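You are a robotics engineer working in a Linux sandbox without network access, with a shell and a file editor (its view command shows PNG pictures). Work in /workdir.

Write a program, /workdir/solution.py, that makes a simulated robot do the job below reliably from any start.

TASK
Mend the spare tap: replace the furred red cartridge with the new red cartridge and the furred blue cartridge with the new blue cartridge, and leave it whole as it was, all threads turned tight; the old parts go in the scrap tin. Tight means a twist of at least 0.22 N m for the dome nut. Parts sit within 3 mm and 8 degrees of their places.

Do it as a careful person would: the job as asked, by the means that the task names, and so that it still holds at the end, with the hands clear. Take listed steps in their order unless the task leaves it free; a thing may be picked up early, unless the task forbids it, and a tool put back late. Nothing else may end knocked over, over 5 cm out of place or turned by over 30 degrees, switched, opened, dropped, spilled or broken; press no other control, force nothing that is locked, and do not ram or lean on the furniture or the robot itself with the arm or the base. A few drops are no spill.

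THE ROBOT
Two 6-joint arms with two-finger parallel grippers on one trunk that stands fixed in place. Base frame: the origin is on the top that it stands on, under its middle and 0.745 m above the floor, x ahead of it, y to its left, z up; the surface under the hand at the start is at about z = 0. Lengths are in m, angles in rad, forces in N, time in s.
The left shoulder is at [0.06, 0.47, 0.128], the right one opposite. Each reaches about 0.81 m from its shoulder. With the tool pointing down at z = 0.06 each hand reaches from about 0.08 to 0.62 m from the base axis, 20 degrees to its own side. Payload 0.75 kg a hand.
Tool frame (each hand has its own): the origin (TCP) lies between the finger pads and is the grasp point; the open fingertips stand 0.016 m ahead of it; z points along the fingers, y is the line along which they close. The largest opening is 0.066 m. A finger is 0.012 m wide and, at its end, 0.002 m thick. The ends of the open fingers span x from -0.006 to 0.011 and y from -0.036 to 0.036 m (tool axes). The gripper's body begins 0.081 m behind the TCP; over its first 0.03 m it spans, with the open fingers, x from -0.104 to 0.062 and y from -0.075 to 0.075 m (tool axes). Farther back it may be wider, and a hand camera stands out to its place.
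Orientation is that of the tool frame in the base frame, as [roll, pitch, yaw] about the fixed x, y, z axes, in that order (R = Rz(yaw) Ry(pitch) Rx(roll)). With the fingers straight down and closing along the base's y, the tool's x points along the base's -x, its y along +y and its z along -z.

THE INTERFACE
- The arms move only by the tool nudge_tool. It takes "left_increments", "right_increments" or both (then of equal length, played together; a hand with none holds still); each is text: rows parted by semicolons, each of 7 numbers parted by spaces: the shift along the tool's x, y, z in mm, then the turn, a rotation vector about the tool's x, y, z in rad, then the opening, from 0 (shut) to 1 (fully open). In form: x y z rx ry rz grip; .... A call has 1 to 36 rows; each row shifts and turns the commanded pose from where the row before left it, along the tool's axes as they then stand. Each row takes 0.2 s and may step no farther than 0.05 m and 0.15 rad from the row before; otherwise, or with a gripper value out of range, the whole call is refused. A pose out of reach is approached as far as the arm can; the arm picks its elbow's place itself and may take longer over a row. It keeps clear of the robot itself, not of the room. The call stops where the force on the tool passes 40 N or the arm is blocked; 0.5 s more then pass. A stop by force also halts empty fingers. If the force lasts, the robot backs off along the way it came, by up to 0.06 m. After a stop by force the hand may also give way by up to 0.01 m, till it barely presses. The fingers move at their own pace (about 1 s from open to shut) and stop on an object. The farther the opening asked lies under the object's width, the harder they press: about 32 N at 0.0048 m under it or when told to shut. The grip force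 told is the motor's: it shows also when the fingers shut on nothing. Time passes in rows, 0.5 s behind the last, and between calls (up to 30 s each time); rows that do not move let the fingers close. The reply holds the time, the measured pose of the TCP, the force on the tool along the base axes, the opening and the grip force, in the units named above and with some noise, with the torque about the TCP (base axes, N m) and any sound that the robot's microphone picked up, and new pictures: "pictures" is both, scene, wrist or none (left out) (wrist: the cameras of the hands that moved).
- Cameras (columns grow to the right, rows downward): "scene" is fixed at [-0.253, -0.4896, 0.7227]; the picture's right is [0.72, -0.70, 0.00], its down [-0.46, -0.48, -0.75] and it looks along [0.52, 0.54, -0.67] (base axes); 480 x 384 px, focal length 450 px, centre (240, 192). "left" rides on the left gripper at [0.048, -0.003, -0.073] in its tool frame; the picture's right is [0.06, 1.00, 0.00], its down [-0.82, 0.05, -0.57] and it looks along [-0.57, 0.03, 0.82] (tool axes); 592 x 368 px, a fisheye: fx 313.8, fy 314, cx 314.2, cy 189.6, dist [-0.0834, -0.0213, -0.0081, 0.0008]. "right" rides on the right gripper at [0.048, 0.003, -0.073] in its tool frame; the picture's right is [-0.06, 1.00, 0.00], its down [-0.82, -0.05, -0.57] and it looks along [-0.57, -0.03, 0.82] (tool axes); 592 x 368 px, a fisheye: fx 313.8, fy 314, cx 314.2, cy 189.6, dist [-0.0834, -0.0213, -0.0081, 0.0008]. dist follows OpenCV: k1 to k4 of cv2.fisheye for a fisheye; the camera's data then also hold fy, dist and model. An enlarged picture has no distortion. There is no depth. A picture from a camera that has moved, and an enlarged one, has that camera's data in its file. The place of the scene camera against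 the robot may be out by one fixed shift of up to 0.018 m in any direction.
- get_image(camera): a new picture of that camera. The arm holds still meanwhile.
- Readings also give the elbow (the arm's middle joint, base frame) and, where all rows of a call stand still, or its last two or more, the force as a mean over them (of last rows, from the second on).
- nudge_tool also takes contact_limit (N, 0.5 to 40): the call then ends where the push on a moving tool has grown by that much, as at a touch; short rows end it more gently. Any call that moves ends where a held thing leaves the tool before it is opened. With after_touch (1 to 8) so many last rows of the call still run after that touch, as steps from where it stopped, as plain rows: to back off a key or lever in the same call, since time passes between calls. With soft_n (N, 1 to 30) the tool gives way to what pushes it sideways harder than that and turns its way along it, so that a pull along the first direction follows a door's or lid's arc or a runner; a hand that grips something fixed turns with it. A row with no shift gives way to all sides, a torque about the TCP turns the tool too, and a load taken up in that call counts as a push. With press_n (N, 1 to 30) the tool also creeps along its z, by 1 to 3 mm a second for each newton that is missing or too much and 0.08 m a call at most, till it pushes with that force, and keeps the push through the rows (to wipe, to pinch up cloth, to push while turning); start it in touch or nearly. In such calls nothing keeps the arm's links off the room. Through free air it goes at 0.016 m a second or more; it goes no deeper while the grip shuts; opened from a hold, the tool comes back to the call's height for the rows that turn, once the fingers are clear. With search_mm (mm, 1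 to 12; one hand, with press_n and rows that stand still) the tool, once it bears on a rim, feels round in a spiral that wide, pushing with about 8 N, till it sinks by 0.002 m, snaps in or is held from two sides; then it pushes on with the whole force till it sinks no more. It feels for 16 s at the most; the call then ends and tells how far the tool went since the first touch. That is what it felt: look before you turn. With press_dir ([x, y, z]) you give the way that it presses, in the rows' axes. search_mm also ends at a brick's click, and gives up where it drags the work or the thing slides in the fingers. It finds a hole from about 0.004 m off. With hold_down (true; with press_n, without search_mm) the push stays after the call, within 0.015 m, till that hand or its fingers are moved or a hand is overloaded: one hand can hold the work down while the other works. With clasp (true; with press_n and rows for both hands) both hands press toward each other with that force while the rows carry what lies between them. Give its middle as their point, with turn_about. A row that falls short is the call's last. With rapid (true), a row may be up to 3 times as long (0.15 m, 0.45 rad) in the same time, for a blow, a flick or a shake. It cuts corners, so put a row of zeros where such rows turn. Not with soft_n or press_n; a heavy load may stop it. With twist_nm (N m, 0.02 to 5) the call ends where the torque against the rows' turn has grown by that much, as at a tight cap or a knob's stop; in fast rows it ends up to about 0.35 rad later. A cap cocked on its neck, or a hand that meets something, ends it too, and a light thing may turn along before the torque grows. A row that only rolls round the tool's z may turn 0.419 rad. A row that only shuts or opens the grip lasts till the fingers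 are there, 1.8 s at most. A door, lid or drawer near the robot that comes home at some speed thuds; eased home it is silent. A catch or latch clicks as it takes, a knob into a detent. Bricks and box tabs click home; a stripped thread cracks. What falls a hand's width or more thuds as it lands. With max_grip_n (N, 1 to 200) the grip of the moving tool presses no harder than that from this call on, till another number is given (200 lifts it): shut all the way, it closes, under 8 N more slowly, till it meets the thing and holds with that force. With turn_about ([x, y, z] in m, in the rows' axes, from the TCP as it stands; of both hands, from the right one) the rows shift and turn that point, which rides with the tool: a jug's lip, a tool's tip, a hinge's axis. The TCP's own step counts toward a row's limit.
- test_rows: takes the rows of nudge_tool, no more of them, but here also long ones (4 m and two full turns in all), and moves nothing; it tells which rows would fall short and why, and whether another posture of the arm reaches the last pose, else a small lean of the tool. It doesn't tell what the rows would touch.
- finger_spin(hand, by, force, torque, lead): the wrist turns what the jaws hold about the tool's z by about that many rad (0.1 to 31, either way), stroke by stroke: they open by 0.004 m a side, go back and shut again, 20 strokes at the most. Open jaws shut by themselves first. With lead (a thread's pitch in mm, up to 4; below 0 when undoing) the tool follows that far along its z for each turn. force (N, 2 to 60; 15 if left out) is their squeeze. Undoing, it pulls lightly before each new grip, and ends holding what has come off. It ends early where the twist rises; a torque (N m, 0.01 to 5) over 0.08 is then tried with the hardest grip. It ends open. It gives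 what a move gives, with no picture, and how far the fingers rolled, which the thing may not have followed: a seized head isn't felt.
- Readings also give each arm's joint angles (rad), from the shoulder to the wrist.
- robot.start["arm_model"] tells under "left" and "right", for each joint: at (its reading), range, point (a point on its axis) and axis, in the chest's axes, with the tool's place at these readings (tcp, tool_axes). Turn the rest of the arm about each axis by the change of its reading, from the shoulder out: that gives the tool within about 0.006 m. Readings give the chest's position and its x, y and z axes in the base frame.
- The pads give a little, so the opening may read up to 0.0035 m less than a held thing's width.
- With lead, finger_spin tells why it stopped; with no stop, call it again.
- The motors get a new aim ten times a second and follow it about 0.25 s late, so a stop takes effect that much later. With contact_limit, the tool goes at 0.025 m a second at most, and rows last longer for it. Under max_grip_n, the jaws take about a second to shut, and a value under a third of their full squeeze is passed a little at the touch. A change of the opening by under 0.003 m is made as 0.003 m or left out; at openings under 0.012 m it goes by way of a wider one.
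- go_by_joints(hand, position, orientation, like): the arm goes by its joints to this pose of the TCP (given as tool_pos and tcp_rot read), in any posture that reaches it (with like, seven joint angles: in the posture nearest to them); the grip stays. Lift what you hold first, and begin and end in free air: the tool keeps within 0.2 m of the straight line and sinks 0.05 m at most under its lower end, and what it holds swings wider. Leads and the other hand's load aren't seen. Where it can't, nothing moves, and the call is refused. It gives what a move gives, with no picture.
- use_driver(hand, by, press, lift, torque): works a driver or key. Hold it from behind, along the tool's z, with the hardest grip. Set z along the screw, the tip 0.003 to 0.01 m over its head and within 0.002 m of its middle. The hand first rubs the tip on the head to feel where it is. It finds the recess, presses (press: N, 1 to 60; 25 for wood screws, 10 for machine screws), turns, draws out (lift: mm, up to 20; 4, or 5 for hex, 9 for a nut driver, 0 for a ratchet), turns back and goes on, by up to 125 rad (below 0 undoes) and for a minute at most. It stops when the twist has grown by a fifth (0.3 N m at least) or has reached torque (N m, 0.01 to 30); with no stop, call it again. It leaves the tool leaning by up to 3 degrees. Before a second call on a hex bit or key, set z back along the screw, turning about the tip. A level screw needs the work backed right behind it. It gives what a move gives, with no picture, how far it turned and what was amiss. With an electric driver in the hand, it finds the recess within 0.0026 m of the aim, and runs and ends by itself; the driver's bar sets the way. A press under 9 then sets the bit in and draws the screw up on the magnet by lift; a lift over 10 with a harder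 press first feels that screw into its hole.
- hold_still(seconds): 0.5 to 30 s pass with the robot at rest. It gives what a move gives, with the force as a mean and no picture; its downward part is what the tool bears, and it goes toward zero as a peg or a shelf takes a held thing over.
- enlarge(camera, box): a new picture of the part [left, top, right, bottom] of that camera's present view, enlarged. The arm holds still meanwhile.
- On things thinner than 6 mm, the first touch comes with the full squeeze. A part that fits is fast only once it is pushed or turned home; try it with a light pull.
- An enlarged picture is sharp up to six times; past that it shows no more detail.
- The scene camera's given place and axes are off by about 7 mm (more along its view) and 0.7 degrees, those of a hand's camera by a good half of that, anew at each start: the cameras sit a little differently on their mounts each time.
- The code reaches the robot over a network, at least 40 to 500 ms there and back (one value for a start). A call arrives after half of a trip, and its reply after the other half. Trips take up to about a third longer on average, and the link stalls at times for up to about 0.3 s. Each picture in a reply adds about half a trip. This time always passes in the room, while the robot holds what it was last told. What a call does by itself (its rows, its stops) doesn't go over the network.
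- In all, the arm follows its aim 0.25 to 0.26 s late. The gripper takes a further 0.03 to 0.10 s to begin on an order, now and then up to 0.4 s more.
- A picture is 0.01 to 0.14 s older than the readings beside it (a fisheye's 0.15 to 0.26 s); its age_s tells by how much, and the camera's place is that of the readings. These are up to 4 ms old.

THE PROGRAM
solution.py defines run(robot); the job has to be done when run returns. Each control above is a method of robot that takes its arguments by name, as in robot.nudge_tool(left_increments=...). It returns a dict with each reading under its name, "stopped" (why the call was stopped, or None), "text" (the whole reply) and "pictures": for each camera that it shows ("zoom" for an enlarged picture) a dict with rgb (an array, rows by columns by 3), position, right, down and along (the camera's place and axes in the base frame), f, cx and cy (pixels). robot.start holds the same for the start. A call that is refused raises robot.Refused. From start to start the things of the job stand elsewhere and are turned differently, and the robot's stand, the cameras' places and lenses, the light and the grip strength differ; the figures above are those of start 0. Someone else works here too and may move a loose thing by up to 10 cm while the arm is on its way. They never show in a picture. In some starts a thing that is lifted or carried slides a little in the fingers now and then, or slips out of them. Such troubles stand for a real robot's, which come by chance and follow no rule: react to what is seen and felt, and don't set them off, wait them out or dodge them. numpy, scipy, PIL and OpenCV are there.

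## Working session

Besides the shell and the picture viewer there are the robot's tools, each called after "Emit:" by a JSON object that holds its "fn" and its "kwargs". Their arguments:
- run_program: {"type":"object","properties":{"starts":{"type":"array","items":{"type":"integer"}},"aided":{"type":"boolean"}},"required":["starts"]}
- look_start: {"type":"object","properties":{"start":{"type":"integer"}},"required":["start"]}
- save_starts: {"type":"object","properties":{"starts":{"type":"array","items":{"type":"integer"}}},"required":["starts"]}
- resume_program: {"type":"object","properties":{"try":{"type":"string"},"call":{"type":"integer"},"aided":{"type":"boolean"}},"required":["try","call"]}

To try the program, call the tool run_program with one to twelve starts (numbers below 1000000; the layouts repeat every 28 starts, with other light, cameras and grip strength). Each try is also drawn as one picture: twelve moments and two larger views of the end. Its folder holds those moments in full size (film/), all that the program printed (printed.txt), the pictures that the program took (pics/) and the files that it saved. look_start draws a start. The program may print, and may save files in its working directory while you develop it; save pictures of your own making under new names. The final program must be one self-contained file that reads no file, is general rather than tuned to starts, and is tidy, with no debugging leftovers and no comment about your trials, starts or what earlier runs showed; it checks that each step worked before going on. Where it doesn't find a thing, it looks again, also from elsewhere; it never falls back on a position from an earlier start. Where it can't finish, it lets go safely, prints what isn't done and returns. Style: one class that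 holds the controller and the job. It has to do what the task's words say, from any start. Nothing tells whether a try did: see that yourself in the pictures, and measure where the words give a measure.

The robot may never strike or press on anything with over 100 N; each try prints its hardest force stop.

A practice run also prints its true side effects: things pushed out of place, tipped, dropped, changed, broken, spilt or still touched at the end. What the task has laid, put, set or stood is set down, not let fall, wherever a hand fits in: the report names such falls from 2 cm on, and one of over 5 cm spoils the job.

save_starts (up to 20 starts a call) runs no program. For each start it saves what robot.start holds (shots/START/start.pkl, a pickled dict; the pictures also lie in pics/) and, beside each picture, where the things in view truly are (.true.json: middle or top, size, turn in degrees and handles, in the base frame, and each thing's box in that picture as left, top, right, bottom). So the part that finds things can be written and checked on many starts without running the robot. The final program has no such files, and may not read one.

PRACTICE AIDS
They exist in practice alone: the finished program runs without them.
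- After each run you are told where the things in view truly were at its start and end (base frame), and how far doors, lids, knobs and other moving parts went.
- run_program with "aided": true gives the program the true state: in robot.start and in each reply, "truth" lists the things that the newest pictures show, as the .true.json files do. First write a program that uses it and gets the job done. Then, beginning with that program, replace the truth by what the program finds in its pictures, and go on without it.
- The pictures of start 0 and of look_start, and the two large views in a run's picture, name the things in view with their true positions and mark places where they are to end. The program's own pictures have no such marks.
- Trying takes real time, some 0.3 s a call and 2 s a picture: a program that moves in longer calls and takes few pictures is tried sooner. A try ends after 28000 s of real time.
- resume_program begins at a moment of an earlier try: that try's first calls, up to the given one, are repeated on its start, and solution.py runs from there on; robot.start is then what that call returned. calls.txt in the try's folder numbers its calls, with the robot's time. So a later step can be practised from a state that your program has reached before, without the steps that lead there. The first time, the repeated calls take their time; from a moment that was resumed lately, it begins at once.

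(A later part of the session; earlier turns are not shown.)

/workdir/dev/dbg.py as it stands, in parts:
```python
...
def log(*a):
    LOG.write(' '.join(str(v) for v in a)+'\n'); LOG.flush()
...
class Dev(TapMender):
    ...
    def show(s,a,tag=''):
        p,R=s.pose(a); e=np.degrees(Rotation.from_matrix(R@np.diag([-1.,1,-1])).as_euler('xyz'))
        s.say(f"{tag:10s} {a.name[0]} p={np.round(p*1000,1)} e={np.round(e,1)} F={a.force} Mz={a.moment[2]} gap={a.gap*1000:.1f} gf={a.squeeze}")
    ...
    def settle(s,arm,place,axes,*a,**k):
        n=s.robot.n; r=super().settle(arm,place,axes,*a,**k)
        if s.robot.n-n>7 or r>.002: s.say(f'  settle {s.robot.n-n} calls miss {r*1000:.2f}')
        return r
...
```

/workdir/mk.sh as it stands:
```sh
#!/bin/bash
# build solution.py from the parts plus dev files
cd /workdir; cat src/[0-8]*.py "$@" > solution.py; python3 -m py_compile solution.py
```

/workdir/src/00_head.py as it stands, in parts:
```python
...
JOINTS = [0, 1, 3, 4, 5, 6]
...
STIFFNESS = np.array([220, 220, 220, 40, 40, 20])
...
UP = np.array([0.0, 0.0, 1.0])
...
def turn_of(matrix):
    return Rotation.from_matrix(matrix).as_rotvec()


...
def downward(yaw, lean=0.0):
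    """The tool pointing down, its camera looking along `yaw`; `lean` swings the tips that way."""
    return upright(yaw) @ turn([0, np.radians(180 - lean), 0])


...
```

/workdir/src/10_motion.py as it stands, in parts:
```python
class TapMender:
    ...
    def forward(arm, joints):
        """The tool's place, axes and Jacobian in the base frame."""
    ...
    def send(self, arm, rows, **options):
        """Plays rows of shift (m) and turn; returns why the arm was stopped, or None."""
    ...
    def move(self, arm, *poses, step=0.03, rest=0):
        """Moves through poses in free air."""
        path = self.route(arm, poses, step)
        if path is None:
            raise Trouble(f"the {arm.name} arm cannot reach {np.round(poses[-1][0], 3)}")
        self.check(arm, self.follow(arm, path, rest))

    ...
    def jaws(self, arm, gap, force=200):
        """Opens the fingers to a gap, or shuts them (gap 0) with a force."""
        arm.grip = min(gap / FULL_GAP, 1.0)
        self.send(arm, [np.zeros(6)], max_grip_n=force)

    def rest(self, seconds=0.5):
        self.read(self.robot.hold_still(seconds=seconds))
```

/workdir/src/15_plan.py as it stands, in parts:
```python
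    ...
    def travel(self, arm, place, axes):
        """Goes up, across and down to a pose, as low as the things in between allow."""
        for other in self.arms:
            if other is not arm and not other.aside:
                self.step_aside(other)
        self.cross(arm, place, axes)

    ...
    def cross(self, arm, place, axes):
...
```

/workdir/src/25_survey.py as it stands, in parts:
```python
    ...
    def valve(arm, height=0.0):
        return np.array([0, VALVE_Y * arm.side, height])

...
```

View /workdir/tmp/m.png

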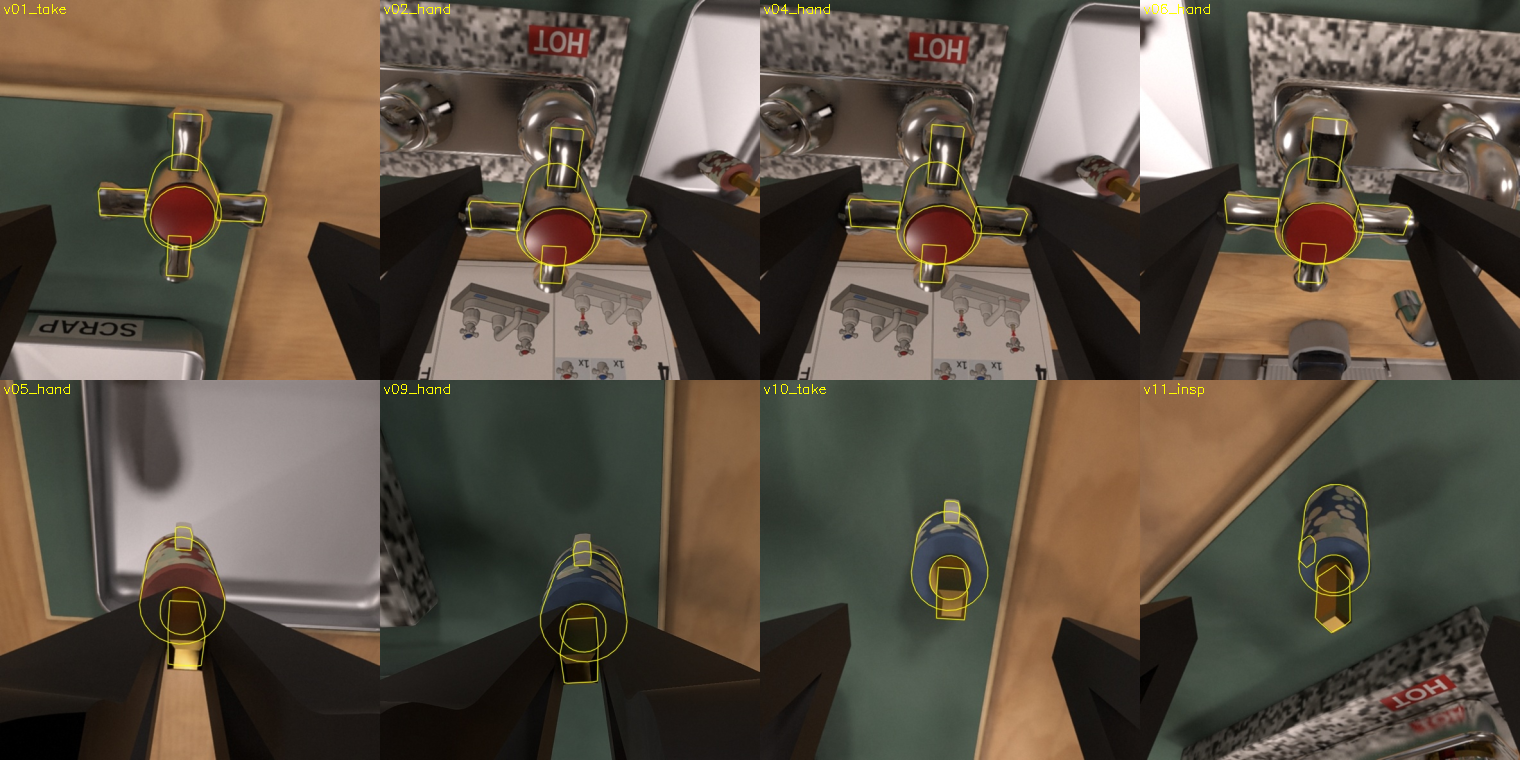

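```bash
cd /workdir && cat > dev/x1.py <<'E'
RESUME='/workdir/runs/021_start8/step8.pkl'; START='/workdir/runs/021_start8/start.pkl'
class X(Dev):
    def felt(s,a):
        J=s.forward(a,a.joints)[2]; return -(J.T@np.r_[a.force,a.moment])/STIFFNESS
    def follow(s,a,path,*k,**o):
        b=a.joints.copy(); sl=a.slack.copy(); r=super().follow(a,path,*k,**o); d=lambda v: np.round(np.degrees(v)*100).astype(int)
        log('   want',d(path[-1]-b),'miss',d(a.joints-path[-1]),'slack',d(a.slack),'felt',d(s.felt(a)),'F',a.force); return r
    def put_on(s,a,part):
        for a in s.arms:
            log('play',np.round(np.degrees(a.play)*100))
            s.jaws(a,0)
            for k,(yaw,lean) in enumerate(((180,2.5),(0,0),(0,-2.3),(90*a.side,0))):
                log('target',k); ax=downward(yaw*(a.side>0),lean); P=s.valve(a,.176)
                s.travel(a,P+[0.003,0,.02],ax); s.move(a,(P+.002*UP,ax),step=.008); log('settled',s.settle(a,P,ax,within=.0004)*1000)
Dev=X; LAST=9
E
./mk.sh dev/dbg.py dev/x1.py
```

```text
(no output)
```

Emit:
{"fn": "resume_program", "kwargs": {"try": "021_start8", "call": 370}}

```text
start 8: the program ran to its end; ended at 788 s after 76 calls; force stops 0; side effects: none; picture: runs/023_start8/film.png
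truly, at the start (base frame, m): new red cartridge middle [0.247, -0.235, 0.04], turned 122.0 degrees; new blue cartridge middle [0.466, -0.092, 0.04], turned -88.0 degrees; dome nut middle [0.36, 0.04, 0.086], turned -90.0 degrees; hot tap head middle [0.36, 0.04, 0.123], turned -90.0 degrees; dome nut middle [0.36, -0.14, 0.086], turned -90.0 degrees; cold tap head middle [0.36, -0.14, 0.123], turned -90.0 degrees; scrap top [0.36, 0.178, 0.013], turned -90.0 degrees; spare tap middle [0.319, -0.05, 0.079], turned -90.0 degrees; green work board middle [0.33, -0.05, 0.005], turned -90.0 degrees; scrap tin middle [0.36, 0.178, 0.021], turned -90.0 degrees; spare tap leaflet middle [0.649, -0.01, 0.133], turned -89.0 degrees
truly, at the end (base frame, m): new red cartridge middle [0.359, 0.039, 0.094], turned -90.0 degrees; new blue cartridge middle [0.466, -0.093, 0.04], turned -88.0 degrees; dome nut middle [0.361, 0.039, 0.086], turned 58.0 degrees; hot tap head middle [0.22, 0.216, 0.025], turned -90.0 degrees; dome nut middle [0.36, -0.141, 0.086], turned -90.0 degrees; cold tap head middle [0.36, -0.141, 0.123], turned -90.0 degrees; furred red cartridge middle [0.399, 0.195, 0.044], turned 0.0 degrees; scrap tin middle [0.361, 0.177, 0.021], turned -90.0 degrees; spare tap middle [0.319, -0.051, 0.079], turned -90.0 degrees; green work board middle [0.33, -0.05, 0.005], turned -90.0 degrees
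```

```bash
cd /workdir && cut -c1-200 runs/023_start8/log.txt | sed 's/  */ /g'
```

```text
[371 t=674] ===== 8 fitting the hot tap head cpu 0
play [ 7. 117. 24. 13. 10. 10.]
target 0
 want [ 104 397 -1185 -216 876 8581] miss [-25 -1 10 30 -4 -29] slack [ 7 117 -24 -13 10 10] felt [ 5 -32 -99 0 -575 20] F [-12.1 16.2 -4.9]
 want [ -1 -241 781 -25 -546 23] miss [ 4 -22 66 -1 -51 18] slack [ -7 -95 24 -12 -10 10] felt [-11 44 144 -21 732 9] F [ 16.2 -21.7 6.2]
 want [-4 8 -2 0 0 0] miss [ -1 -9 13 -10 -24 -1] slack [ -6 117 -24 -2 10 10] felt [ 9 7 -12 29 -112 -13] F [-2.2 2.1 0.6]
 want [ 4 -7 14 0 0 0] miss [ -8 3 -46 -7 26 -6] slack [ 7 -117 24 5 -10 10] felt [ -6 -1 79 1 497 4] F [ 10.6 -14.4 1.8]
 want [10 14 17 0 0 0] miss [ 5 8 -15 -8 24 9] slack [ 2 108 24 13 -10 2] felt [ 9 -12 -50 18 -248 -1] F [-6.5 8.1 -2.4]
settled 0.4149535587540874
target 1
 want [ -61 29 -447 226 260 -18033] miss [ 19 33 -100 -18 73 -3] slack [ -7 -117 24 13 -10 -10] felt [ 2 25 101 12 576 -24] F [ 12.4 -17.4 5.1]
 want [ -46 -230 803 18 -579 -23] miss [ -6 -5 52 4 -29 -25] slack [ -7 -112 24 9 -10 -10] felt [-15 54 156 -26 733 -12] F [ 16.6 -21.6 7. ]
 want [ 5 6 -15 0 0 0] miss [-7 -2 8 14 -7 0] slack [ 7 117 -24 -5 -4 -10] felt [ 6 6 -20 5 -160 5] F [-2.8 3.1 0.6]
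settled 0.18022598817358723
target 2
 want [ 106 401 -1114 -213 838 68] miss [ 10 5 -24 -14 0 17] slack [ 7 117 -24 -13 10 10] felt [ 0 -70 -128 -19 -619 13] F [-13.6 19. -8.7]
 want [ -36 -244 809 18 -547 -24] miss [ 0 -45 90 22 -53 15] slack [ -7 -72 24 13 -10 -10] felt [ -3 43 147 8 744 -10] F [ 16.2 -22.5 6.3]
 want [ -8 29 -23 0 0 0] miss [ -3 -13 -82 7 48 -1] slack [ -3 117 -24 6 -10 -9] felt [ 7 -55 -133 2 -635 -6] F [-13.6 18.5 -6.6]
 want [ 1 43 28 0 0 0] miss [ -3 8 -17 -3 3 -1] slack [ 7 109 24 9 -10 -9] felt [ -5 48 22 -6 -53 -10] F [0.2 0.5 4. ]
 want [ 4 -6 12 0 0 0] miss [ -6 5 -66 17 49 0] slack [ 7 -117 24 -9 -10 -8] felt [ -7 48 121 0 575 7] F [ 13. -17.6 6.2]
 want [ 0 26 10 0 0 0] miss [ 15 -29 144 -15 -93 -13] slack [ -7 117 24 6 -10 5] felt [ -6 64 51 -20 75 9] F [ 2.8 -3.3 5.6]
 want [ -9 -30 -38 0 0 0] miss [ -8 40 -113 16 46 -6] slack [ 1 -117 -24 -10 -10 10] felt [ -1 -53 -19 5 86 -14] F [ 1.1 -1.3 -4.2]
 want [ 1 -10 61 0 0 0] miss [-1 -5 11 0 -7 2] slack [ 7 -112 13 -10 -4 9] felt [ -2 43 135 1 692 0] F [ 14.3 -20.1 5.5]
settled 0.17070654133996907
target 3
 want [ -26 18 -427 147 247 -9004] miss [ -4 -14 87 23 -23 -17] slack [ -7 117 -24 13 10 -10] felt [ -10 -65 -115 -15 -517 -11] F [-10. 15.5 -7.1]
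 want [ -23 -183 615 -23 -482 -10] miss [ 6 -15 35 -41 -31 -10] slack [ -7 -102 24 -13 -10 -1] felt [ 5 48 153 -5 737 -8] F [ 15.5 -22.6 6.7]
 want [10 15 4 0 0 0] miss [ 1 -8 -19 0 28 5] slack [ 6 117 24 -13 -10 -6] felt [ 4 10 -29 10 -226 6] F [-4.1 5.2 0.6]
 want [ -1 25 -12 0 0 0] miss [ -2 15 -74 3 29 -8] slack [ -5 102 -24 -13 -10 3] felt [ -2 -51 -111 0 -493 -3] F [-10.2 14.8 -5.7]
 want [ 1 2 42 0 0 0] miss [ 2 26 -10 -3 -23 2] slack [ -7 91 24 -10 10 1] felt [-15 41 31 -30 52 -6] F [ 1.9 -0.7 3.1]
 want [ -1 -40 36 0 0 0] miss [-1 34 1 12 17 0] slack [ -6 -117 23 -13 -7 1] felt [ 12 25 120 19 651 -3] F [ 12.3 -18.9 3.6]
 want [-15 -64 53 29 -66 11] miss [ 15 -24 78 -9 -38 15] slack [ -7 -93 24 13 -10 -5] felt [ 3 -24 41 18 327 0] F [ 6.4 -9.4 -0.8]
 want [-11 0 -36 0 0 0] miss [-12 -39 7 20 -37 -3] slack [ -7 -55 -24 -7 -10 -1] felt [-10 -79 -56 -5 -48 9] F [-1.2 2.9 -6.6]
 want [ 9 62 -49 -11 75 -12] miss [ 3 -19 -54 -8 40 22] slack [ 3 117 -24 -5 10 -10] felt [ -4 -32 -97 -4 -456 -5] F [-9.7 14.4 -4.6]
 want [ 0 44 12 0 0 0] miss [ 5 9 29 6 36 -1] slack [ -1 108 -4 -11 10 -9] felt [ 10 -64 -139 23 -597 -2] F [-13.5 17.9 -7.2]
 want [ -8 -33 14 2 -76 -20] miss [ 4 35 -44 9 20 -16] slack [ -7 -117 24 4 -10 -10] felt [-11 36 140 -27 700 5] F [ 15.7 -20.9 5.6]
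 want [ -7 -23 23 0 0 0] miss [ 2 -16 47 -3 -35 6] slack [ -7 -101 -22 7 -10 -10] felt [ 4 33 143 3 722 -9] F [ 15.3 -22.1 5.4]
[400 t=721] settle 10 calls miss 0.43
settled 0.43167829714620787
play [ 7. 93. 69. 17. 10. 12.]
target 0
 want [ 2142 -4333 5001 -5 -667 11151] miss [ 41 -88 1 -40 4 28] slack [ 7 -117 24 13 10 10] felt [ 3 0 97 23 366 6] F [10.3 -7.2 4.5]
 want [ 3409 3191 -2947 -331 -427 3410] miss [ -24 64 -166 -1 124 -45] slack [ 7 -93 69 17 -10 12] felt [ 0 46 72 6 157 5] F [4.4 4.8 5.6]
 want [ 54 -85 541 -1 -477 86] miss [-16 86 37 2 -51 -4] slack [ 7 -93 69 -17 -10 12] felt [ 4 19 111 -8 386 -8] F [10.1 10.9 3.7]
 want [ 14 -91 9 0 0 0] miss [ 12 41 12 -40 2 37] slack [ 7 -93 58 17 -10 12] felt [ 9 15 126 20 466 2] F [12.1 12.4 3.6]
 want [ 6 -39 -14 0 0 0] miss [ 5 15 -70 -5 2 9] slack [ 1 -93 1 17 -10 3] felt [ 18 -81 -64 60 -25 8] F [ 0.4 -2. -7.5]
 want [ -3 -14 68 0 0 0] miss [ 2 -7 -23 9 0 -1] slack [ -7 -86 69 8 -10 4] felt [ 2 -2 86 -5 401 6] F [8.5 9.3 0.6]
 want [-6 8 22 0 0 0] miss [ 6 -3 6 1 -1 6] slack [ -7 93 63 6 -10 -2] felt [ -5 46 57 -25 126 -6] F [2. 3. 4.1]
settled 0.5243003215886228
target 1
 want [-136 147 -602 223 623 -179] miss [ 13 -46 -14 9 -19 0] slack [ -7 93 -69 17 10 -12] felt [ 0 -34 -117 29 -390 -1] F [ -9.8 -10.9 -5.9]
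 want [ 16 20 397 -9 -337 29] miss [ -5 -5 65 -42 12 -21] slack [ 7 93 69 17 -10 12] felt [ 6 64 61 12 46 8] F [2.4 1.8 6.5]
 want [ 5 8 -31 42 -48 21] miss [ -1 19 -65 -1 -4 30] slack [ 7 74 -4 17 -10 12] felt [ 5 -29 -96 38 -365 2] F [-6.9 -8.5 -3. ]
 want [ 2 -22 69 0 0 0] miss [ 3 15 43 -6 -40 -2] slack [ 3 -93 26 17 -10 12] felt [ 14 13 122 10 454 -2] F [12.4 12.1 3.6]
 want [ 0 -36 -12 0 0 0] miss [ 0 13 -34 -2 12 0] slack [ 4 -93 -36 17 -10 12] felt [ 3 -81 -55 11 30 1] F [ 0. -0.4 -7.7]
 want [ 1 -7 24 0 0 0] miss [ 1 -38 70 8 -26 12] slack [ 5 -55 -1 8 10 0] felt [ 7 20 130 10 461 8] F [12.2 12.7 4.4]
 want [ -5 24 -50 0 0 0] miss [ 1 -25 -31 7 18 -15] slack [ -7 93 -38 1 -7 12] felt [ -1 -49 -133 28 -404 -6] F [-10.2 -11.3 -6.6]
 want [ -1 56 -14 -7 40 -24] miss [ 0 -20 -14 -11 -26 -15] slack [ -7 93 -56 -5 10 -12] felt [ 3 -39 -136 16 -441 0] F [-11. -12.7 -6. ]
 want [ 5 6 34 0 0 0] miss [ -9 19 21 3 52 -37] slack [ 7 75 48 -8 10 -12] felt [ 4 54 52 8 54 4] F [1.9 1.5 5.2]
 want [ 4 -4 -42 8 -26 52] miss [ 0 5 -47 33 9 6] slack [ 6 -93 -23 -16 -10 12] felt [ -4 -61 -66 14 -123 11] F [-2.6 -2.5 -5.4]
 want [-14 0 40 0 0 0] miss [ -4 1 56 -11 -37 20] slack [ -3 -93 13 -5 -10 -8] felt [ -4 9 111 -35 412 -5] F [10.4 12.2 3.2]
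 want [ 9 -21 -27 0 0 0] miss [ 2 12 0 -1 -6 11] slack [ 5 -93 -69 -3 -5 -12] felt [ 9 -80 -57 23 -25 1] F [ 0.4 -0.7 -6.7]
[420 t=753] settle 10 calls miss 0.49
settled 0.49100877072633
target 2
 want [ -98 140 -604 149 634 -141] miss [ 13 -42 40 -8 -39 27] slack [ -7 93 -69 17 10 -12] felt [ -8 -47 -133 24 -421 -4] F [-11.3 -11.5 -7.2]
 want [ 15 12 349 8 -320 -9] miss [-12 10 3 13 65 -18] slack [ 7 84 69 4 -10 6] felt [-10 51 55 -47 52 -5] F [1.8 3.3 5.6]
 want [ 6 48 -48 0 0 0] miss [ -9 47 -92 28 2 -13] slack [ 7 47 22 -17 -10 12] felt [ 1 -42 -133 48 -453 5] F [-10.7 -12.2 -5.6]
 want [ -4 -46 91 0 0 0] miss [ 7 35 11 -8 -27 4] slack [ -7 -93 59 -9 10 8] felt [ 11 10 117 -8 455 -3] F [12.1 12.2 3.2]
 want [ 12 -91 70 -33 -77 26] miss [-11 24 2 5 3 -23] slack [ 7 -93 67 -17 -10 12] felt [ 20 21 133 5 488 -12] F [13.5 12.7 4.4]
 want [ 9 -23 -4 0 0 0] miss [ 1 0 -52 -16 -19 7] slack [ 5 -93 -17 0 9 5] felt [ 4 -78 -54 10 -22 -9] F [ 0.2 -0.2 -6.4]
 want [ 6 -10 66 0 0 0] miss [ 3 1 -19 -4 -2 9] slack [ 3 -93 69 4 10 -3] felt [ 16 17 127 15 504 9] F [12.7 12.2 3.4]
 want [-1 -2 21 0 0 0] miss [ 4 -9 9 -4 9 8] slack [ -7 -84 61 8 1 -11] felt [ 6 14 127 -18 489 -1] F [12.3 13.1 3.6]
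 want [ -2 14 -16 0 0 0] miss [ -5 -19 -32 8 -11 -6] slack [ -1 93 -37 0 10 -5] felt [ -4 -32 -98 5 -355 9] F [-7.7 -8.3 -3.6]
 want [ 1 13 41 0 0 0] miss [ 3 -7 35 -8 -17 1] slack [ 4 93 34 8 10 -7] felt [ 2 44 49 -5 82 8] F [2.1 2. 4.1]
 want [ 1 -2 -22 0 0 0] miss [ 12 -14 -19 3 -5 14] slack [ -5 -79 -50 4 10 -12] felt [ -2 -64 -44 9 18 -4] F [-0.4 -0.1 -6. ]
 want [-13 11 23 0 0 0] miss [15 15 23 1 -1 11] slack [ -7 78 46 4 10 -12] felt [ -4 20 -16 -15 -95 -2] F [-3.5 -3.3 0.6]
[432 t=770] settle 10 calls miss 1.70
settled 1.6972610601073201
target 3
 want [ 26 -78 -315 -155 233 37] miss [ 12 34 42 -34 12 11] slack [ 7 -93 69 -17 -10 12] felt [ 9 -11 70 3 305 4] F [8.9 8.7 1.6]
 want [ 17 -60 341 34 -368 18] miss [ -7 6 -49 29 38 10] slack [ 7 -93 69 17 -10 2] felt [ 2 9 120 -4 458 1] F [11.8 13. 3.6]
 want [-7 37 25 0 0 0] miss [ 0 -43 62 29 -77 -7] slack [ -6 93 7 -12 -10 10] felt [-13 46 54 -34 64 -2] F [1.7 3.6 5.2]
 want [-13 3 -3 0 0 0] miss [ 0 30 -74 -8 61 -15] slack [ -7 62 5 -5 -10 12] felt [ -7 -33 -127 -12 -418 -4] F [-11.2 -11.6 -5.4]
 want [ 3 2 27 0 0 0] miss [ -5 1 9 9 -15 2] slack [ 7 92 60 -13 4 9] felt [ -5 55 61 -26 72 1] F [2.2 3.1 5.8]
settled 0.2891652762965879
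[437 t=776] recover
 want [0 0 0 0 0 0] miss [0 0 0 0 0 0] slack [ 7 92 60 -13 4 9] felt [ -9 67 65 -41 62 -4] F [1.5 2.8 6.6]
 want [ 0 -19 -449 0 468 5] miss [ 4 14 -23 -11 -56 13] slack [ 3 -93 -69 -2 10 -1] felt [ 0 -75 -65 10 -35 16] F [-1.6 -1.9 -7.5]
 want [-41 91 -4 40 -4 -29] miss [ 18 -41 15 -3 23 7] slack [ -7 -76 10 13 -10 -10] felt [ -6 9 90 -12 260 8] F [ 9.2 -5.3 5.8]
[442 t=781] recover
 want [0 0 0 0 0 0] miss [0 0 0 0 0 0] slack [ 3 -93 -69 -2 10 -1] felt [ -4 -89 -64 0 12 8] F [-0.9 -0.5 -8.5]
 want [-3167 -3247 3113 -50 159 -3199] miss [-101 -76 47 62 73 -103] slack [ -7 -93 69 -17 10 -12] felt [ 7 3 98 -4 291 -5] F [11.2 2.4 6.2]
```

```bash
cd /workdir && cat > dev/x1.py <<'E'
RESUME='/workdir/runs/021_start8/step8.pkl'; START='/workdir/runs/021_start8/start.pkl'
class X(Dev):
    def raw(s,a,tag):
        r=s.robot.last; n=a.name
        co=np.array(r[n+'_joint angles'])[JOINTS]*a.sense
        J=s.forward(a,a.joints); w=J[0]-a.hand_length*J[1][:,2]
        Jw=J[2][:3,:3]+np.cross(J[2][3:,:3].T,w-J[0]).T
        log(tag,'pos',*r[n+'_tool_pos'],'rot',*r[n+'_tcp_rot'],'coarse',np.round(np.degrees(co-s.q0)*100).astype(int),'fine',np.round(np.degrees(a.joints-s.q0)*100).astype(int),'tau',-Jw.T@a.force,'M',*a.moment)
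    def put_on(s,a,part):
        s.jaws(a,0); ax=downward(0); P=s.valve(a,.176)
        s.travel(a,P+[0.003,0,.02],ax); s.move(a,(P,ax),step=.008); s.q0=a.joints.copy()
        for k in range(4): s.rest(); s.raw(a,'rest')
        cmd=a.joints+a.slack
        for j,steps in ((1,[.5]*6+[-.5]*7+[2.2,-2.2,2.2]),(2,[-.3]*7+[.3]*7),(4,[.15]*5+[-.15]*6)):
            for d in steps:
                new=cmd+np.radians(d)*np.eye(6)[j]; p,A,_=s.forward(a,cmd); p2,A2,_=s.forward(a,new); cmd=new
                s.send(a,[np.r_[A.T@(p2-p),turn_of(A.T@A2)],np.zeros(6)]); s.raw(a,f'j{j} {d:+.2f}')
Dev=X; LAST=9
E
./mk.sh dev/dbg.py dev/x1.py
```

```text
(no output)
```

Emit:
{"fn": "resume_program", "kwargs": {"try": "021_start8", "call": 370}}

```text
start 8: the program ran to its end; ended at 734 s after 56 calls; force stops 0; side effects: none; picture: runs/024_start8/film.png
truly, at the start (base frame, m): new red cartridge middle [0.247, -0.235, 0.04], turned 122.0 degrees; new blue cartridge middle [0.466, -0.092, 0.04], turned -88.0 degrees; dome nut middle [0.36, 0.04, 0.086], turned -90.0 degrees; hot tap head middle [0.36, 0.04, 0.123], turned -90.0 degrees; dome nut middle [0.36, -0.14, 0.086], turned -90.0 degrees; cold tap head middle [0.36, -0.14, 0.123], turned -90.0 degrees; scrap top [0.36, 0.178, 0.013], turned -90.0 degrees; spare tap middle [0.319, -0.05, 0.079], turned -90.0 degrees; green work board middle [0.33, -0.05, 0.005], turned -90.0 degrees; scrap tin middle [0.36, 0.178, 0.021], turned -90.0 degrees; spare tap leaflet middle [0.649, -0.01, 0.133], turned -89.0 degrees
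truly, at the end (base frame, m): new red cartridge middle [0.359, 0.039, 0.094], turned -90.0 degrees; new blue cartridge middle [0.466, -0.093, 0.04], turned -88.0 degrees; dome nut middle [0.361, 0.039, 0.086], turned 58.0 degrees; hot tap head middle [0.22, 0.216, 0.025], turned -90.0 degrees; dome nut middle [0.36, -0.141, 0.086], turned -90.0 degrees; cold tap head middle [0.36, -0.141, 0.123], turned -90.0 degrees; furred red cartridge middle [0.399, 0.195, 0.044], turned 0.0 degrees; scrap tin middle [0.361, 0.177, 0.021], turned -90.0 degrees; spare tap middle [0.319, -0.051, 0.079], turned -90.0 degrees; green work board middle [0.33, -0.05, 0.005], turned -90.0 degrees
```

```bash
cd /workdir && cut -c1-220 runs/024_start8/log.txt | sed 's/  */ /g'
```

```text
[371 t=674] ===== 8 fitting the hot tap head cpu 0
rest pos 0.361 0.0413 0.1684 rot 3.119 -0.009 -3.136 coarse [ 0 -10 26 1 -21 6] fine [ 0 -7 11 0 -4 0] tau [-0.5 -3.2 0.7] M 0.23 0.14 0.03
rest pos 0.361 0.0413 0.1684 rot 3.119 -0.009 -3.136 coarse [ 0 -10 26 1 -21 6] fine [ 0 -7 11 0 -4 0] tau [-0.5 -3.7 0.4] M 0.21 0.15 0.01
rest pos 0.361 0.0413 0.1684 rot 3.119 -0.009 -3.136 coarse [ 0 -10 26 1 -21 6] fine [ 0 -7 11 0 -4 0] tau [-0.2 -3.7 0.6] M 0.23 0.18 0.01
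rest pos 0.361 0.0413 0.1684 rot 3.119 -0.009 -3.136 coarse [ 0 -10 26 1 -21 6] fine [ 0 -7 11 0 -4 0] tau [ 0. -3. 0.8] M 0.25 0.16 -0.02
j1 +0.50 pos 0.3607 0.0415 0.1653 rot 3.117 -0.01 -3.14 coarse [ 0 -28 106 1 -78 12] fine [ -2 -17 88 2 -59 21] tau [-0.6 -2.7 1. ] M 0.28 0.16 0.03
j1 +0.50 pos 0.3602 0.042 0.167 rot 3.117 -0.012 -3.14 coarse [ 0 -28 78 1 -32 12] fine [ 0 -26 71 -7 -26 22] tau [-0.2 -1.3 -1.6] M -0.26 -0.18 -0.03
j1 +0.50 pos 0.3605 0.0416 0.1619 rot 3.115 -0.012 -3.14 coarse [ -12 -28 181 1 -130 12] fine [ -2 -18 156 -1 -109 21] tau [-0.5 -1.5 0.4] M 0.13 0.08 -0.03
j1 +0.50 pos 0.36 0.0421 0.1619 rot 3.114 -0.014 -3.14 coarse [ -12 -28 181 1 -112 12] fine [ -1 -28 174 -7 -106 21] tau [-0.2 -0.1 -1.2] M -0.25 -0.21 -0.02
j1 +0.50 pos 0.3603 0.0418 0.1619 rot 3.116 -0.012 -3.14 coarse [ -12 -28 181 1 -118 12] fine [ -1 -33 182 -4 -125 21] tau [0.1 0.4 0.5] M 0.17 0.14 -0.01
j1 +0.50 pos 0.3603 0.0417 0.1619 rot 3.116 -0.012 -3.14 coarse [ -12 -28 181 1 -118 12] fine [ -2 -30 177 -4 -123 20] tau [-0.5 1.7 0.8] M 0.11 0.08 -0.02
j1 -0.50 pos 0.3605 0.0412 0.1642 rot 3.116 -0.012 -3.14 coarse [-12 -10 89 1 -61 12] fine [ -3 -4 87 -4 -59 19] tau [-0.5 0.9 1. ] M 0.19 0.15 -0.02
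j1 -0.50 pos 0.3602 0.0415 0.1633 rot 3.114 -0.014 -3.14 coarse [-12 -10 106 1 -61 12] fine [ -3 -3 103 -7 -60 19] tau [ 0. -0. -1.1] M -0.19 -0.13 -0.02
j1 -0.50 pos 0.3602 0.0415 0.1633 rot 3.114 -0.014 -3.14 coarse [-12 -10 106 1 -61 12] fine [ -3 -3 103 -7 -60 19] tau [-0.5 -1.9 -1.2] M -0.2 -0.17 -0.01
j1 -0.50 pos 0.3602 0.0414 0.1633 rot 3.114 -0.014 -3.14 coarse [-12 -10 106 1 -72 12] fine [ -4 0 98 -7 -58 19] tau [ 0.1 -2.2 -0.6] M 0.1 0.03 -0.02
j1 -0.50 pos 0.3601 0.0412 0.1685 rot 3.117 -0.01 -3.14 coarse [-12 -10 9 1 8 12] fine [-9 -6 8 2 11 14] tau [-0.4 -2.3 -0.4] M 0.08 0.04 -0.03
j1 -0.50 pos 0.3603 0.0408 0.1693 rot 3.126 -0.007 -3.141 coarse [-12 -51 61 -10 -49 12] fine [ -4 -49 67 -13 -58 22] tau [ 0.2 -3.4 0.5] M 0.17 0.18 -0.03
j1 -0.50 pos 0.3598 0.0413 0.1734 rot 3.133 -0.002 -3.142 coarse [ -12 -108 101 -10 -72 12] fine [ -6 -111 97 -13 -75 26] tau [-0.1 -2.7 0.5] M 0.14 0.1 0.02
j1 +2.20 pos 0.3597 0.0412 0.173 rot 3.131 -0.004 -3.142 coarse [-12 -96 78 -10 -61 12] fine [ -6 -93 74 -15 -54 26] tau [-0.3 1.5 -1.4] M -0.26 -0.16 -0.02
j1 -2.20 pos 0.3594 0.0413 0.1721 rot 3.129 -0.004 3.141 coarse [-18 -96 101 -10 -72 12] fine [-11 -95 95 -9 -63 23] tau [-0.5 -3.2 -0.4] M -0.07 -0.13 0.01
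j1 +2.20 pos 0.3588 0.0409 0.1686 rot 3.128 -0.007 -3.141 coarse [ -18 -96 169 -16 -130 12] fine [ -14 -94 160 -20 -115 11] tau [-0.1 0.5 0.9] M 0.09 0.14 -0.04
j2 -0.30 pos 0.3593 0.0414 0.1691 rot 3.126 -0.004 3.141 coarse [ -18 -96 158 1 -112 12] fine [ -15 -96 155 1 -108 20] tau [-0.2 0.8 0.7] M 0.23 0.19 -0.01
j2 -0.30 pos 0.3599 0.0406 0.175 rot 3.134 0.002 3.141 coarse [-18 -96 38 1 -49 12] fine [ -15 -103 52 3 -56 20] tau [-0.1 1.4 0.2] M 0.2 0.11 -0.01
j2 -0.30 pos 0.3602 0.0402 0.1753 rot 3.136 0.003 -3.141 coarse [-18 -96 38 1 -61 12] fine [ -14 -100 41 1 -60 14] tau [ 0.3 1.4 -0.1] M 0.18 0.08 -0.03
j2 -0.30 pos 0.3613 0.0387 0.1778 rot -3.14 0.009 3.141 coarse [-18 -85 -31 1 -61 12] fine [-15 -87 -30 6 -56 21] tau [ 0.3 1.5 -1.1] M -0.28 -0.17 -0.03
j2 -0.30 pos 0.3616 0.0383 0.1778 rot -3.137 0.011 -3.142 coarse [-18 -85 -31 1 -72 12] fine [-15 -95 -17 5 -82 20] tau [0.3 1.4 0.2] M 0.29 0.18 -0.02
j2 -0.30 pos 0.362 0.0376 0.1808 rot -3.133 0.014 -3.141 coarse [-18 -85 -94 1 -49 12] fine [-16 -85 -92 7 -46 14] tau [-0.2 1.7 -1.2] M -0.21 -0.18 0.0
j2 -0.30 pos 0.362 0.0375 0.1808 rot -3.131 0.014 -3.141 coarse [-18 -85 -94 1 -49 12] fine [-14 -93 -77 0 -62 14] tau [ 0. 1.6 -0.7] M 0.1 0.07 -0.03
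j2 +0.30 pos 0.3624 0.0369 0.1805 rot -3.129 0.016 3.141 coarse [-18 -85 -83 1 -78 12] fine [-16 -89 -77 3 -81 21] tau [-0.3 1.4 -0.9] M -0.24 -0.19 -0.03
j2 +0.30 pos 0.3622 0.0372 0.181 rot -3.131 0.014 3.141 coarse [-18 -85 -94 1 -61 12] fine [ -14 -80 -105 0 -47 21] tau [-0.2 0.2 0.1] M -0.03 -0.03 -0.01
j2 +0.30 pos 0.3621 0.0374 0.1805 rot -3.131 0.014 3.141 coarse [-18 -85 -83 1 -61 12] fine [-14 -90 -76 0 -65 21] tau [-0.1 1.8 1.4] M 0.24 0.21 0.0
j2 +0.30 pos 0.3609 0.0375 0.179 rot -3.135 0.007 3.142 coarse [-18 -85 -42 -16 -61 12] fine [-17 -75 -75 -20 -40 10] tau [0.4 1.6 1.3] M 0.19 0.07 0.0
j2 +0.30 pos 0.361 0.0393 0.1763 rot 3.14 0.007 3.141 coarse [-18 -85 -2 1 -61 12] fine [-15 -92 8 7 -67 21] tau [-0.5 1.1 1.3] M 0.08 0.17 -0.05
j2 +0.30 pos 0.3604 0.0403 0.172 rot 3.133 0.002 -3.142 coarse [ -18 -85 89 1 -101 12] fine [ -14 -94 94 6 -102 21] tau [-0.3 0.4 0.8] M 0.17 0.09 0.02
j2 +0.30 pos 0.3598 0.041 0.1721 rot 3.13 -0.002 -3.142 coarse [-18 -85 89 1 -72 12] fine [-11 -92 90 -3 -72 22] tau [ 0.4 0.9 -1.2] M -0.26 -0.2 -0.01
j4 +0.15 pos 0.3593 0.0418 0.1721 rot 3.126 -0.004 -3.141 coarse [-18 -85 89 1 -38 12] fine [-12 -94 93 1 -48 16] tau [-0. 1.7 -0.8] M -0.26 -0.14 0.02
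j4 +0.15 pos 0.3593 0.0418 0.1721 rot 3.126 -0.004 -3.141 coarse [-18 -85 89 1 -38 12] fine [-12 -94 93 1 -48 16] tau [0.2 0.8 0.8] M 0.02 0.03 -0.04
j4 +0.15 pos 0.3586 0.0427 0.1731 rot 3.121 -0.007 -3.141 coarse [-18 -85 66 1 8 12] fine [-14 -89 65 3 8 15] tau [-0.3 1. -1.4] M -0.25 -0.15 0.0
j4 +0.15 pos 0.3586 0.0427 0.1731 rot 3.121 -0.007 -3.141 coarse [-18 -85 66 1 8 12] fine [-14 -89 65 3 8 15] tau [-0.6 1.1 -1.3] M -0.24 -0.19 -0.03
j4 +0.15 pos 0.358 0.0434 0.1729 rot 3.117 -0.008 3.142 coarse [-18 -85 66 1 31 12] fine [-18 -95 80 12 21 14] tau [-0.2 1. -1.3] M -0.28 -0.14 0.0
j4 -0.15 pos 0.358 0.0434 0.1729 rot 3.117 -0.008 3.142 coarse [-18 -85 66 1 31 12] fine [-18 -95 80 12 21 14] tau [-0.2 1. 0.2] M 0.11 0.08 -0.03
j4 -0.15 pos 0.3587 0.0426 0.1748 rot 3.119 -0.007 3.142 coarse [-18 -79 9 1 60 12] fine [-16 -65 -10 10 68 16] tau [-0.2 1.4 -0.8] M -0.12 -0.12 -0.03
j4 -0.15 pos 0.3586 0.0414 0.1746 rot 3.126 -0.009 3.142 coarse [-18 -79 9 -16 19 12] fine [-12 -66 -5 -23 38 14] tau [0.1 1.6 1.4] M 0.24 0.11 -0.03
j4 -0.15 pos 0.3586 0.0414 0.1746 rot 3.126 -0.009 3.142 coarse [-18 -79 9 -16 19 12] fine [-12 -66 -5 -23 38 14] tau [0.2 1.2 1.2] M 0.27 0.11 0.01
j4 -0.15 pos 0.359 0.041 0.172 rot 3.124 -0.004 3.14 coarse [-29 -79 61 1 -32 12] fine [-22 -68 48 8 -21 20] tau [-0.1 1.6 1.6] M 0.23 0.24 -0.07
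j4 -0.15 pos 0.3594 0.0402 0.172 rot 3.129 -0.002 3.14 coarse [-29 -79 61 1 -61 12] fine [-21 -73 58 1 -55 20] tau [-0.3 1.3 1. ] M 0.19 0.12 -0.06
[419 t=724] recover
[424 t=732] recover
```

```bash
cd /workdir && cat > dev/x1.py <<'E'
RESUME='/workdir/runs/022_start8/step10.pkl'; START='/workdir/runs/021_start8/start.pkl'
class X(Dev):
    def push(s,a,place,axes,force,slow=4):
        r=super().push(a,place,axes,force,slow)
        J=s.forward(a,a.joints); w=J[0]-a.hand_length*J[1][:,2]
        Jw=J[2][:3,:3]+np.cross(J[2][3:,:3].T,w-J[0]).T
        s.show(a,f'{force:.0f}'); log('      tau',-Jw.T@a.force,'M',a.moment,'slack',np.degrees(a.slack))
        s.robot.get_image(camera='scene')
        log('      ',[(t['name'][:9],[round(v*1000) for v in t['centre']],t.get('tilt')) for t in s.robot.truth if t['name'] in ('spare tap','cold tap head')])
        return r
    def bring(s,a,p): pass
    def withdraw(s): pass
Dev=X; LAST=11
E
./mk.sh dev/dbg.py dev/x1.py
```

```text
(no output)
```

Emit:
{"fn": "resume_program", "kwargs": {"try": "022_start8", "call": 609, "aided": true}}

```text
start 8: the program ran to its end; ended at 1065 s after 39 calls; force stops 6, the hardest at 40 N; side effects: dm cold head is still touched; picture: runs/025_start8/film.png
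truly, at the start (base frame, m): new red cartridge middle [0.247, -0.235, 0.04], turned 122.0 degrees; new blue cartridge middle [0.466, -0.092, 0.04], turned -88.0 degrees; dome nut middle [0.36, 0.04, 0.086], turned -90.0 degrees; hot tap head middle [0.36, 0.04, 0.123], turned -90.0 degrees; dome nut middle [0.36, -0.14, 0.086], turned -90.0 degrees; cold tap head middle [0.36, -0.14, 0.123], turned -90.0 degrees; scrap top [0.36, 0.178, 0.013], turned -90.0 degrees; spare tap middle [0.319, -0.05, 0.079], turned -90.0 degrees; green work board middle [0.33, -0.05, 0.005], turned -90.0 degrees; scrap tin middle [0.36, 0.178, 0.021], turned -90.0 degrees; spare tap leaflet middle [0.649, -0.01, 0.133], turned -89.0 degrees
truly, at the end (base frame, m): new red cartridge middle [0.358, 0.04, 0.094], turned -90.0 degrees; new blue cartridge middle [0.466, -0.093, 0.04], turned -88.0 degrees; dome nut middle [0.361, 0.039, 0.086], turned 59.0 degrees; hot tap head middle [0.361, 0.039, 0.123], turned -90.0 degrees; dome nut middle [0.361, -0.141, 0.086], turned -90.0 degrees; cold tap head middle [0.364, -0.138, 0.155], turned -90.0 degrees; furred red cartridge middle [0.399, 0.195, 0.044], turned 0.0 degrees; furred blue cartridge middle [0.358, -0.141, 0.094], turned -90.0 degrees; scrap top [0.361, 0.177, 0.013], turned -90.0 degrees; spare tap middle [0.319, -0.051, 0.079], turned -90.0 degrees; green work board middle [0.33, -0.05, 0.005], turned -90.0 degrees; scrap tin middle [0.361, 0.177, 0.021], turned -90.0 degrees; spare tap leaflet middle [0.649, -0.01, 0.133], turned -89.0 degrees
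```

```bash
cd /workdir && cut -c1-220 runs/025_start8/log.txt | sed 's/  */ /g'
```

```text
[610 t=1028] ===== 10 taking off the cold tap head cpu 1
[614 t=1033] tap moved [-0.2 -0.6] 0.03
[620 t=1042] shut r p=[ -0.1 -89.8 125.9] e=[-0. 0.2 -0.2] F=[10.7 12. 0.5] Mz=0.0 gap=53.4 gf=33.0
[621 t=1043] 0 r p=[ -0.2 -89.9 126. ] e=[-0. 0.2 -0.2] F=[ -7. -6. -20.4] Mz=-0.1 gap=53.4 gf=33.0
 tau [-0.5 -7.1 -6.6] M [ 0.4 -0.2 -0.1] slack [-0.1 -1. -1.1 0.1 0.6 0. ]
 [('cold tap ', [360, -141, 123], 0), ('spare tap', [319, -51, 79], 0)]
 | call 623 heard: pop 'pop'
[623 t=1045] 2 r p=[ -0. -90.3 128.2] e=[-0. 0.5 -0.2] F=[ -7. -5.3 -16.2] Mz=-0.04 gap=53.4 gf=32.6
 tau [-0.7 -5.4 -5.3] M [ 0.1 -0.1 -0. ] slack [ 0.1 -1.3 -0.8 -0.1 0. 0.2]
 [('cold tap ', [360, -141, 125], 0), ('spare tap', [319, -51, 79], 0)]
[625 t=1046] 2 r p=[ 0.2 -89.8 129.7] e=[ 0.1 0.4 -0.1] F=[ -0.6 -0.5 -13.9] Mz=-0.03 gap=53.4 gf=33.0
 tau [-0. -6. -4.1] M [-0.1 0.3 -0. ] slack [ 0.2 -1.3 -0.9 -0.4 0.3 0.3]
 [('cold tap ', [361, -141, 127], 0), ('spare tap', [319, -51, 79], 0)]
[627 t=1048] 2 r p=[ 0.2 -89.8 129.7] e=[ 0.1 0.4 -0.1] F=[ -2.1 -1.8 -16.2] Mz=0.0 gap=53.4 gf=33.0
 tau [-0.1 -6.6 -4.9] M [ 0.2 -0. 0. ] slack [ 0.2 -1.4 -1.1 -0.4 0.5 0.3]
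 [('cold tap ', [361, -141, 127], 0), ('spare tap', [319, -51, 79], 0)]
[629 t=1050] 4 r p=[ 0.2 -90. 130.7] e=[-0. 0.4 -0.1] F=[ -4.8 -4.4 -18.3] Mz=-0.05 gap=53.4 gf=32.4
 tau [-0.2 -6.7 -5.8] M [ 0.3 -0.1 -0.1] slack [ 0.1 -1.6 -1.1 -0.3 0.3 0.3]
 [('cold tap ', [361, -141, 128], 0), ('spare tap', [319, -51, 79], 0)]
[631 t=1052] 4 r p=[ 0.1 -90. 131.2] e=[-0.1 0.4 -0.1] F=[ -2.9 -2.7 -18.3] Mz=-0.01 gap=53.4 gf=32.8
 tau [-0.1 -7.3 -5.6] M [ 0.4 -0.1 -0. ] slack [ 0.1 -1.7 -1.1 -0.2 0.2 0.2]
 [('cold tap ', [361, -141, 128], 0), ('spare tap', [319, -51, 79], 0)]
[633 t=1053] 6 r p=[ 0.2 -89.7 133.2] e=[-0.3 0.3 -0. ] F=[ -4.2 -3.6 -17.4] Mz=-0.02 gap=53.4 gf=33.2
 tau [-0.3 -6.5 -5.4] M [-0. 0.2 -0. ] slack [-0. -1.9 -0.9 -0. -0.1 0.2]
 [('cold tap ', [361, -141, 130], 0), ('spare tap', [319, -51, 79], 0)]
[635 t=1055] 6 r p=[ 0.2 -89.7 133.2] e=[-0.2 0.3 -0.2] F=[ -0.8 -0.7 -17.6] Mz=0.05 gap=53.4 gf=33.0
 tau [-0. -7.5 -5.2] M [-0.1 0.1 0.1] slack [-0.1 -1.9 -1.3 0.3 0.3 0.1]
 [('cold tap ', [361, -141, 130], 0), ('spare tap', [319, -51, 79], 0)]
[637 t=1056] 8 r p=[ 0.4 -89.6 136. ] e=[-0.3 0.5 -0.4] F=[ -7.9 -8.8 -22.8] Mz=-0.01 gap=53.4 gf=33.4
 tau [ 0.1 -7.6 -7.4] M [ 0.3 -0.2 -0. ] slack [-0.1 -2.2 -0.8 0.2 -0.4 -0.3]
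 [('cold tap ', [361, -140, 133], 0), ('spare tap', [319, -51, 79], 0)]
[639 t=1058] 8 r p=[ 0.4 -89.6 136.1] e=[-0.3 0.4 -0.4] F=[ -2.6 -3.9 -19.6] Mz=0.01 gap=53.4 gf=32.8
 tau [ 0.3 -7.7 -6. ] M [-0.1 0.1 0. ] slack [-0.1 -2.3 -1.2 0.3 -0.1 -0.3]
 [('cold tap ', [361, -140, 133], 0), ('spare tap', [319, -51, 79], 0)]
[641 t=1060] 11 r p=[ 0.5 -89.5 139. ] e=[-0.3 0.5 -0.2] F=[ -4.1 -4.9 -20.9] Mz=-0.01 gap=53.4 gf=33.4
 tau [ 0.1 -7.9 -6.5] M [ 0.2 -0.2 -0. ] slack [-0.1 -2.6 -0.9 0.2 -0.5 -0.2]
 [('cold tap ', [361, -140, 136], 1), ('spare tap', [319, -51, 79], 0)]
[643 t=1062] 11 r p=[ 0.8 -89.3 140.7] e=[-0.3 0.5 -0.2] F=[ 0.2 0.4 -16.1] Mz=-0.01 gap=53.4 gf=33.0
 tau [-0.1 -7.2 -4.7] M [-0.3 0.4 -0. ] slack [-0.1 -2.7 -1. 0.2 -0.5 -0.2]
 [('cold tap ', [361, -140, 138], 1), ('spare tap', [319, -51, 79], 0)]
[645 t=1063] 11 r p=[ 3. -87.2 157. ] e=[ 1.7 -1.3 -0.2] F=[-0.7 -0.3 -6. ] Mz=-0.02 gap=53.4 gf=32.8
 tau [-0.1 -2.5 -1.8] M [-0.2 0.2 -0. ] slack [-0. -1. -0.7 0.2 0.2 -0.1]
 [('cold tap ', [364, -138, 155], 2), ('spare tap', [319, -51, 79], 0)]
[647 t=1064] drive [ -0.1 -89.8 125.9] to [ 0. -90. 152.5] 0:126.0(0.2,-20) 2:128.2(0.3,-16) 2:129.7(0.3,-14) 2:129.7(0.3,-16) 4:130.7(0.2,-18) 4:131.2(0.1,-18) 6:133.2(0.4,-17) 6:133.2(0.4,-18) 8:136.0(0.5,-23) 8:1
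[647 t=1064] short -4.5 r p=[ 3.2 -87.1 158.1] e=[ 1.8 -1.4 -0.2] F=[ 0.7 0.2 -7.1] Mz=0.0 gap=53.4 gf=33.4
```

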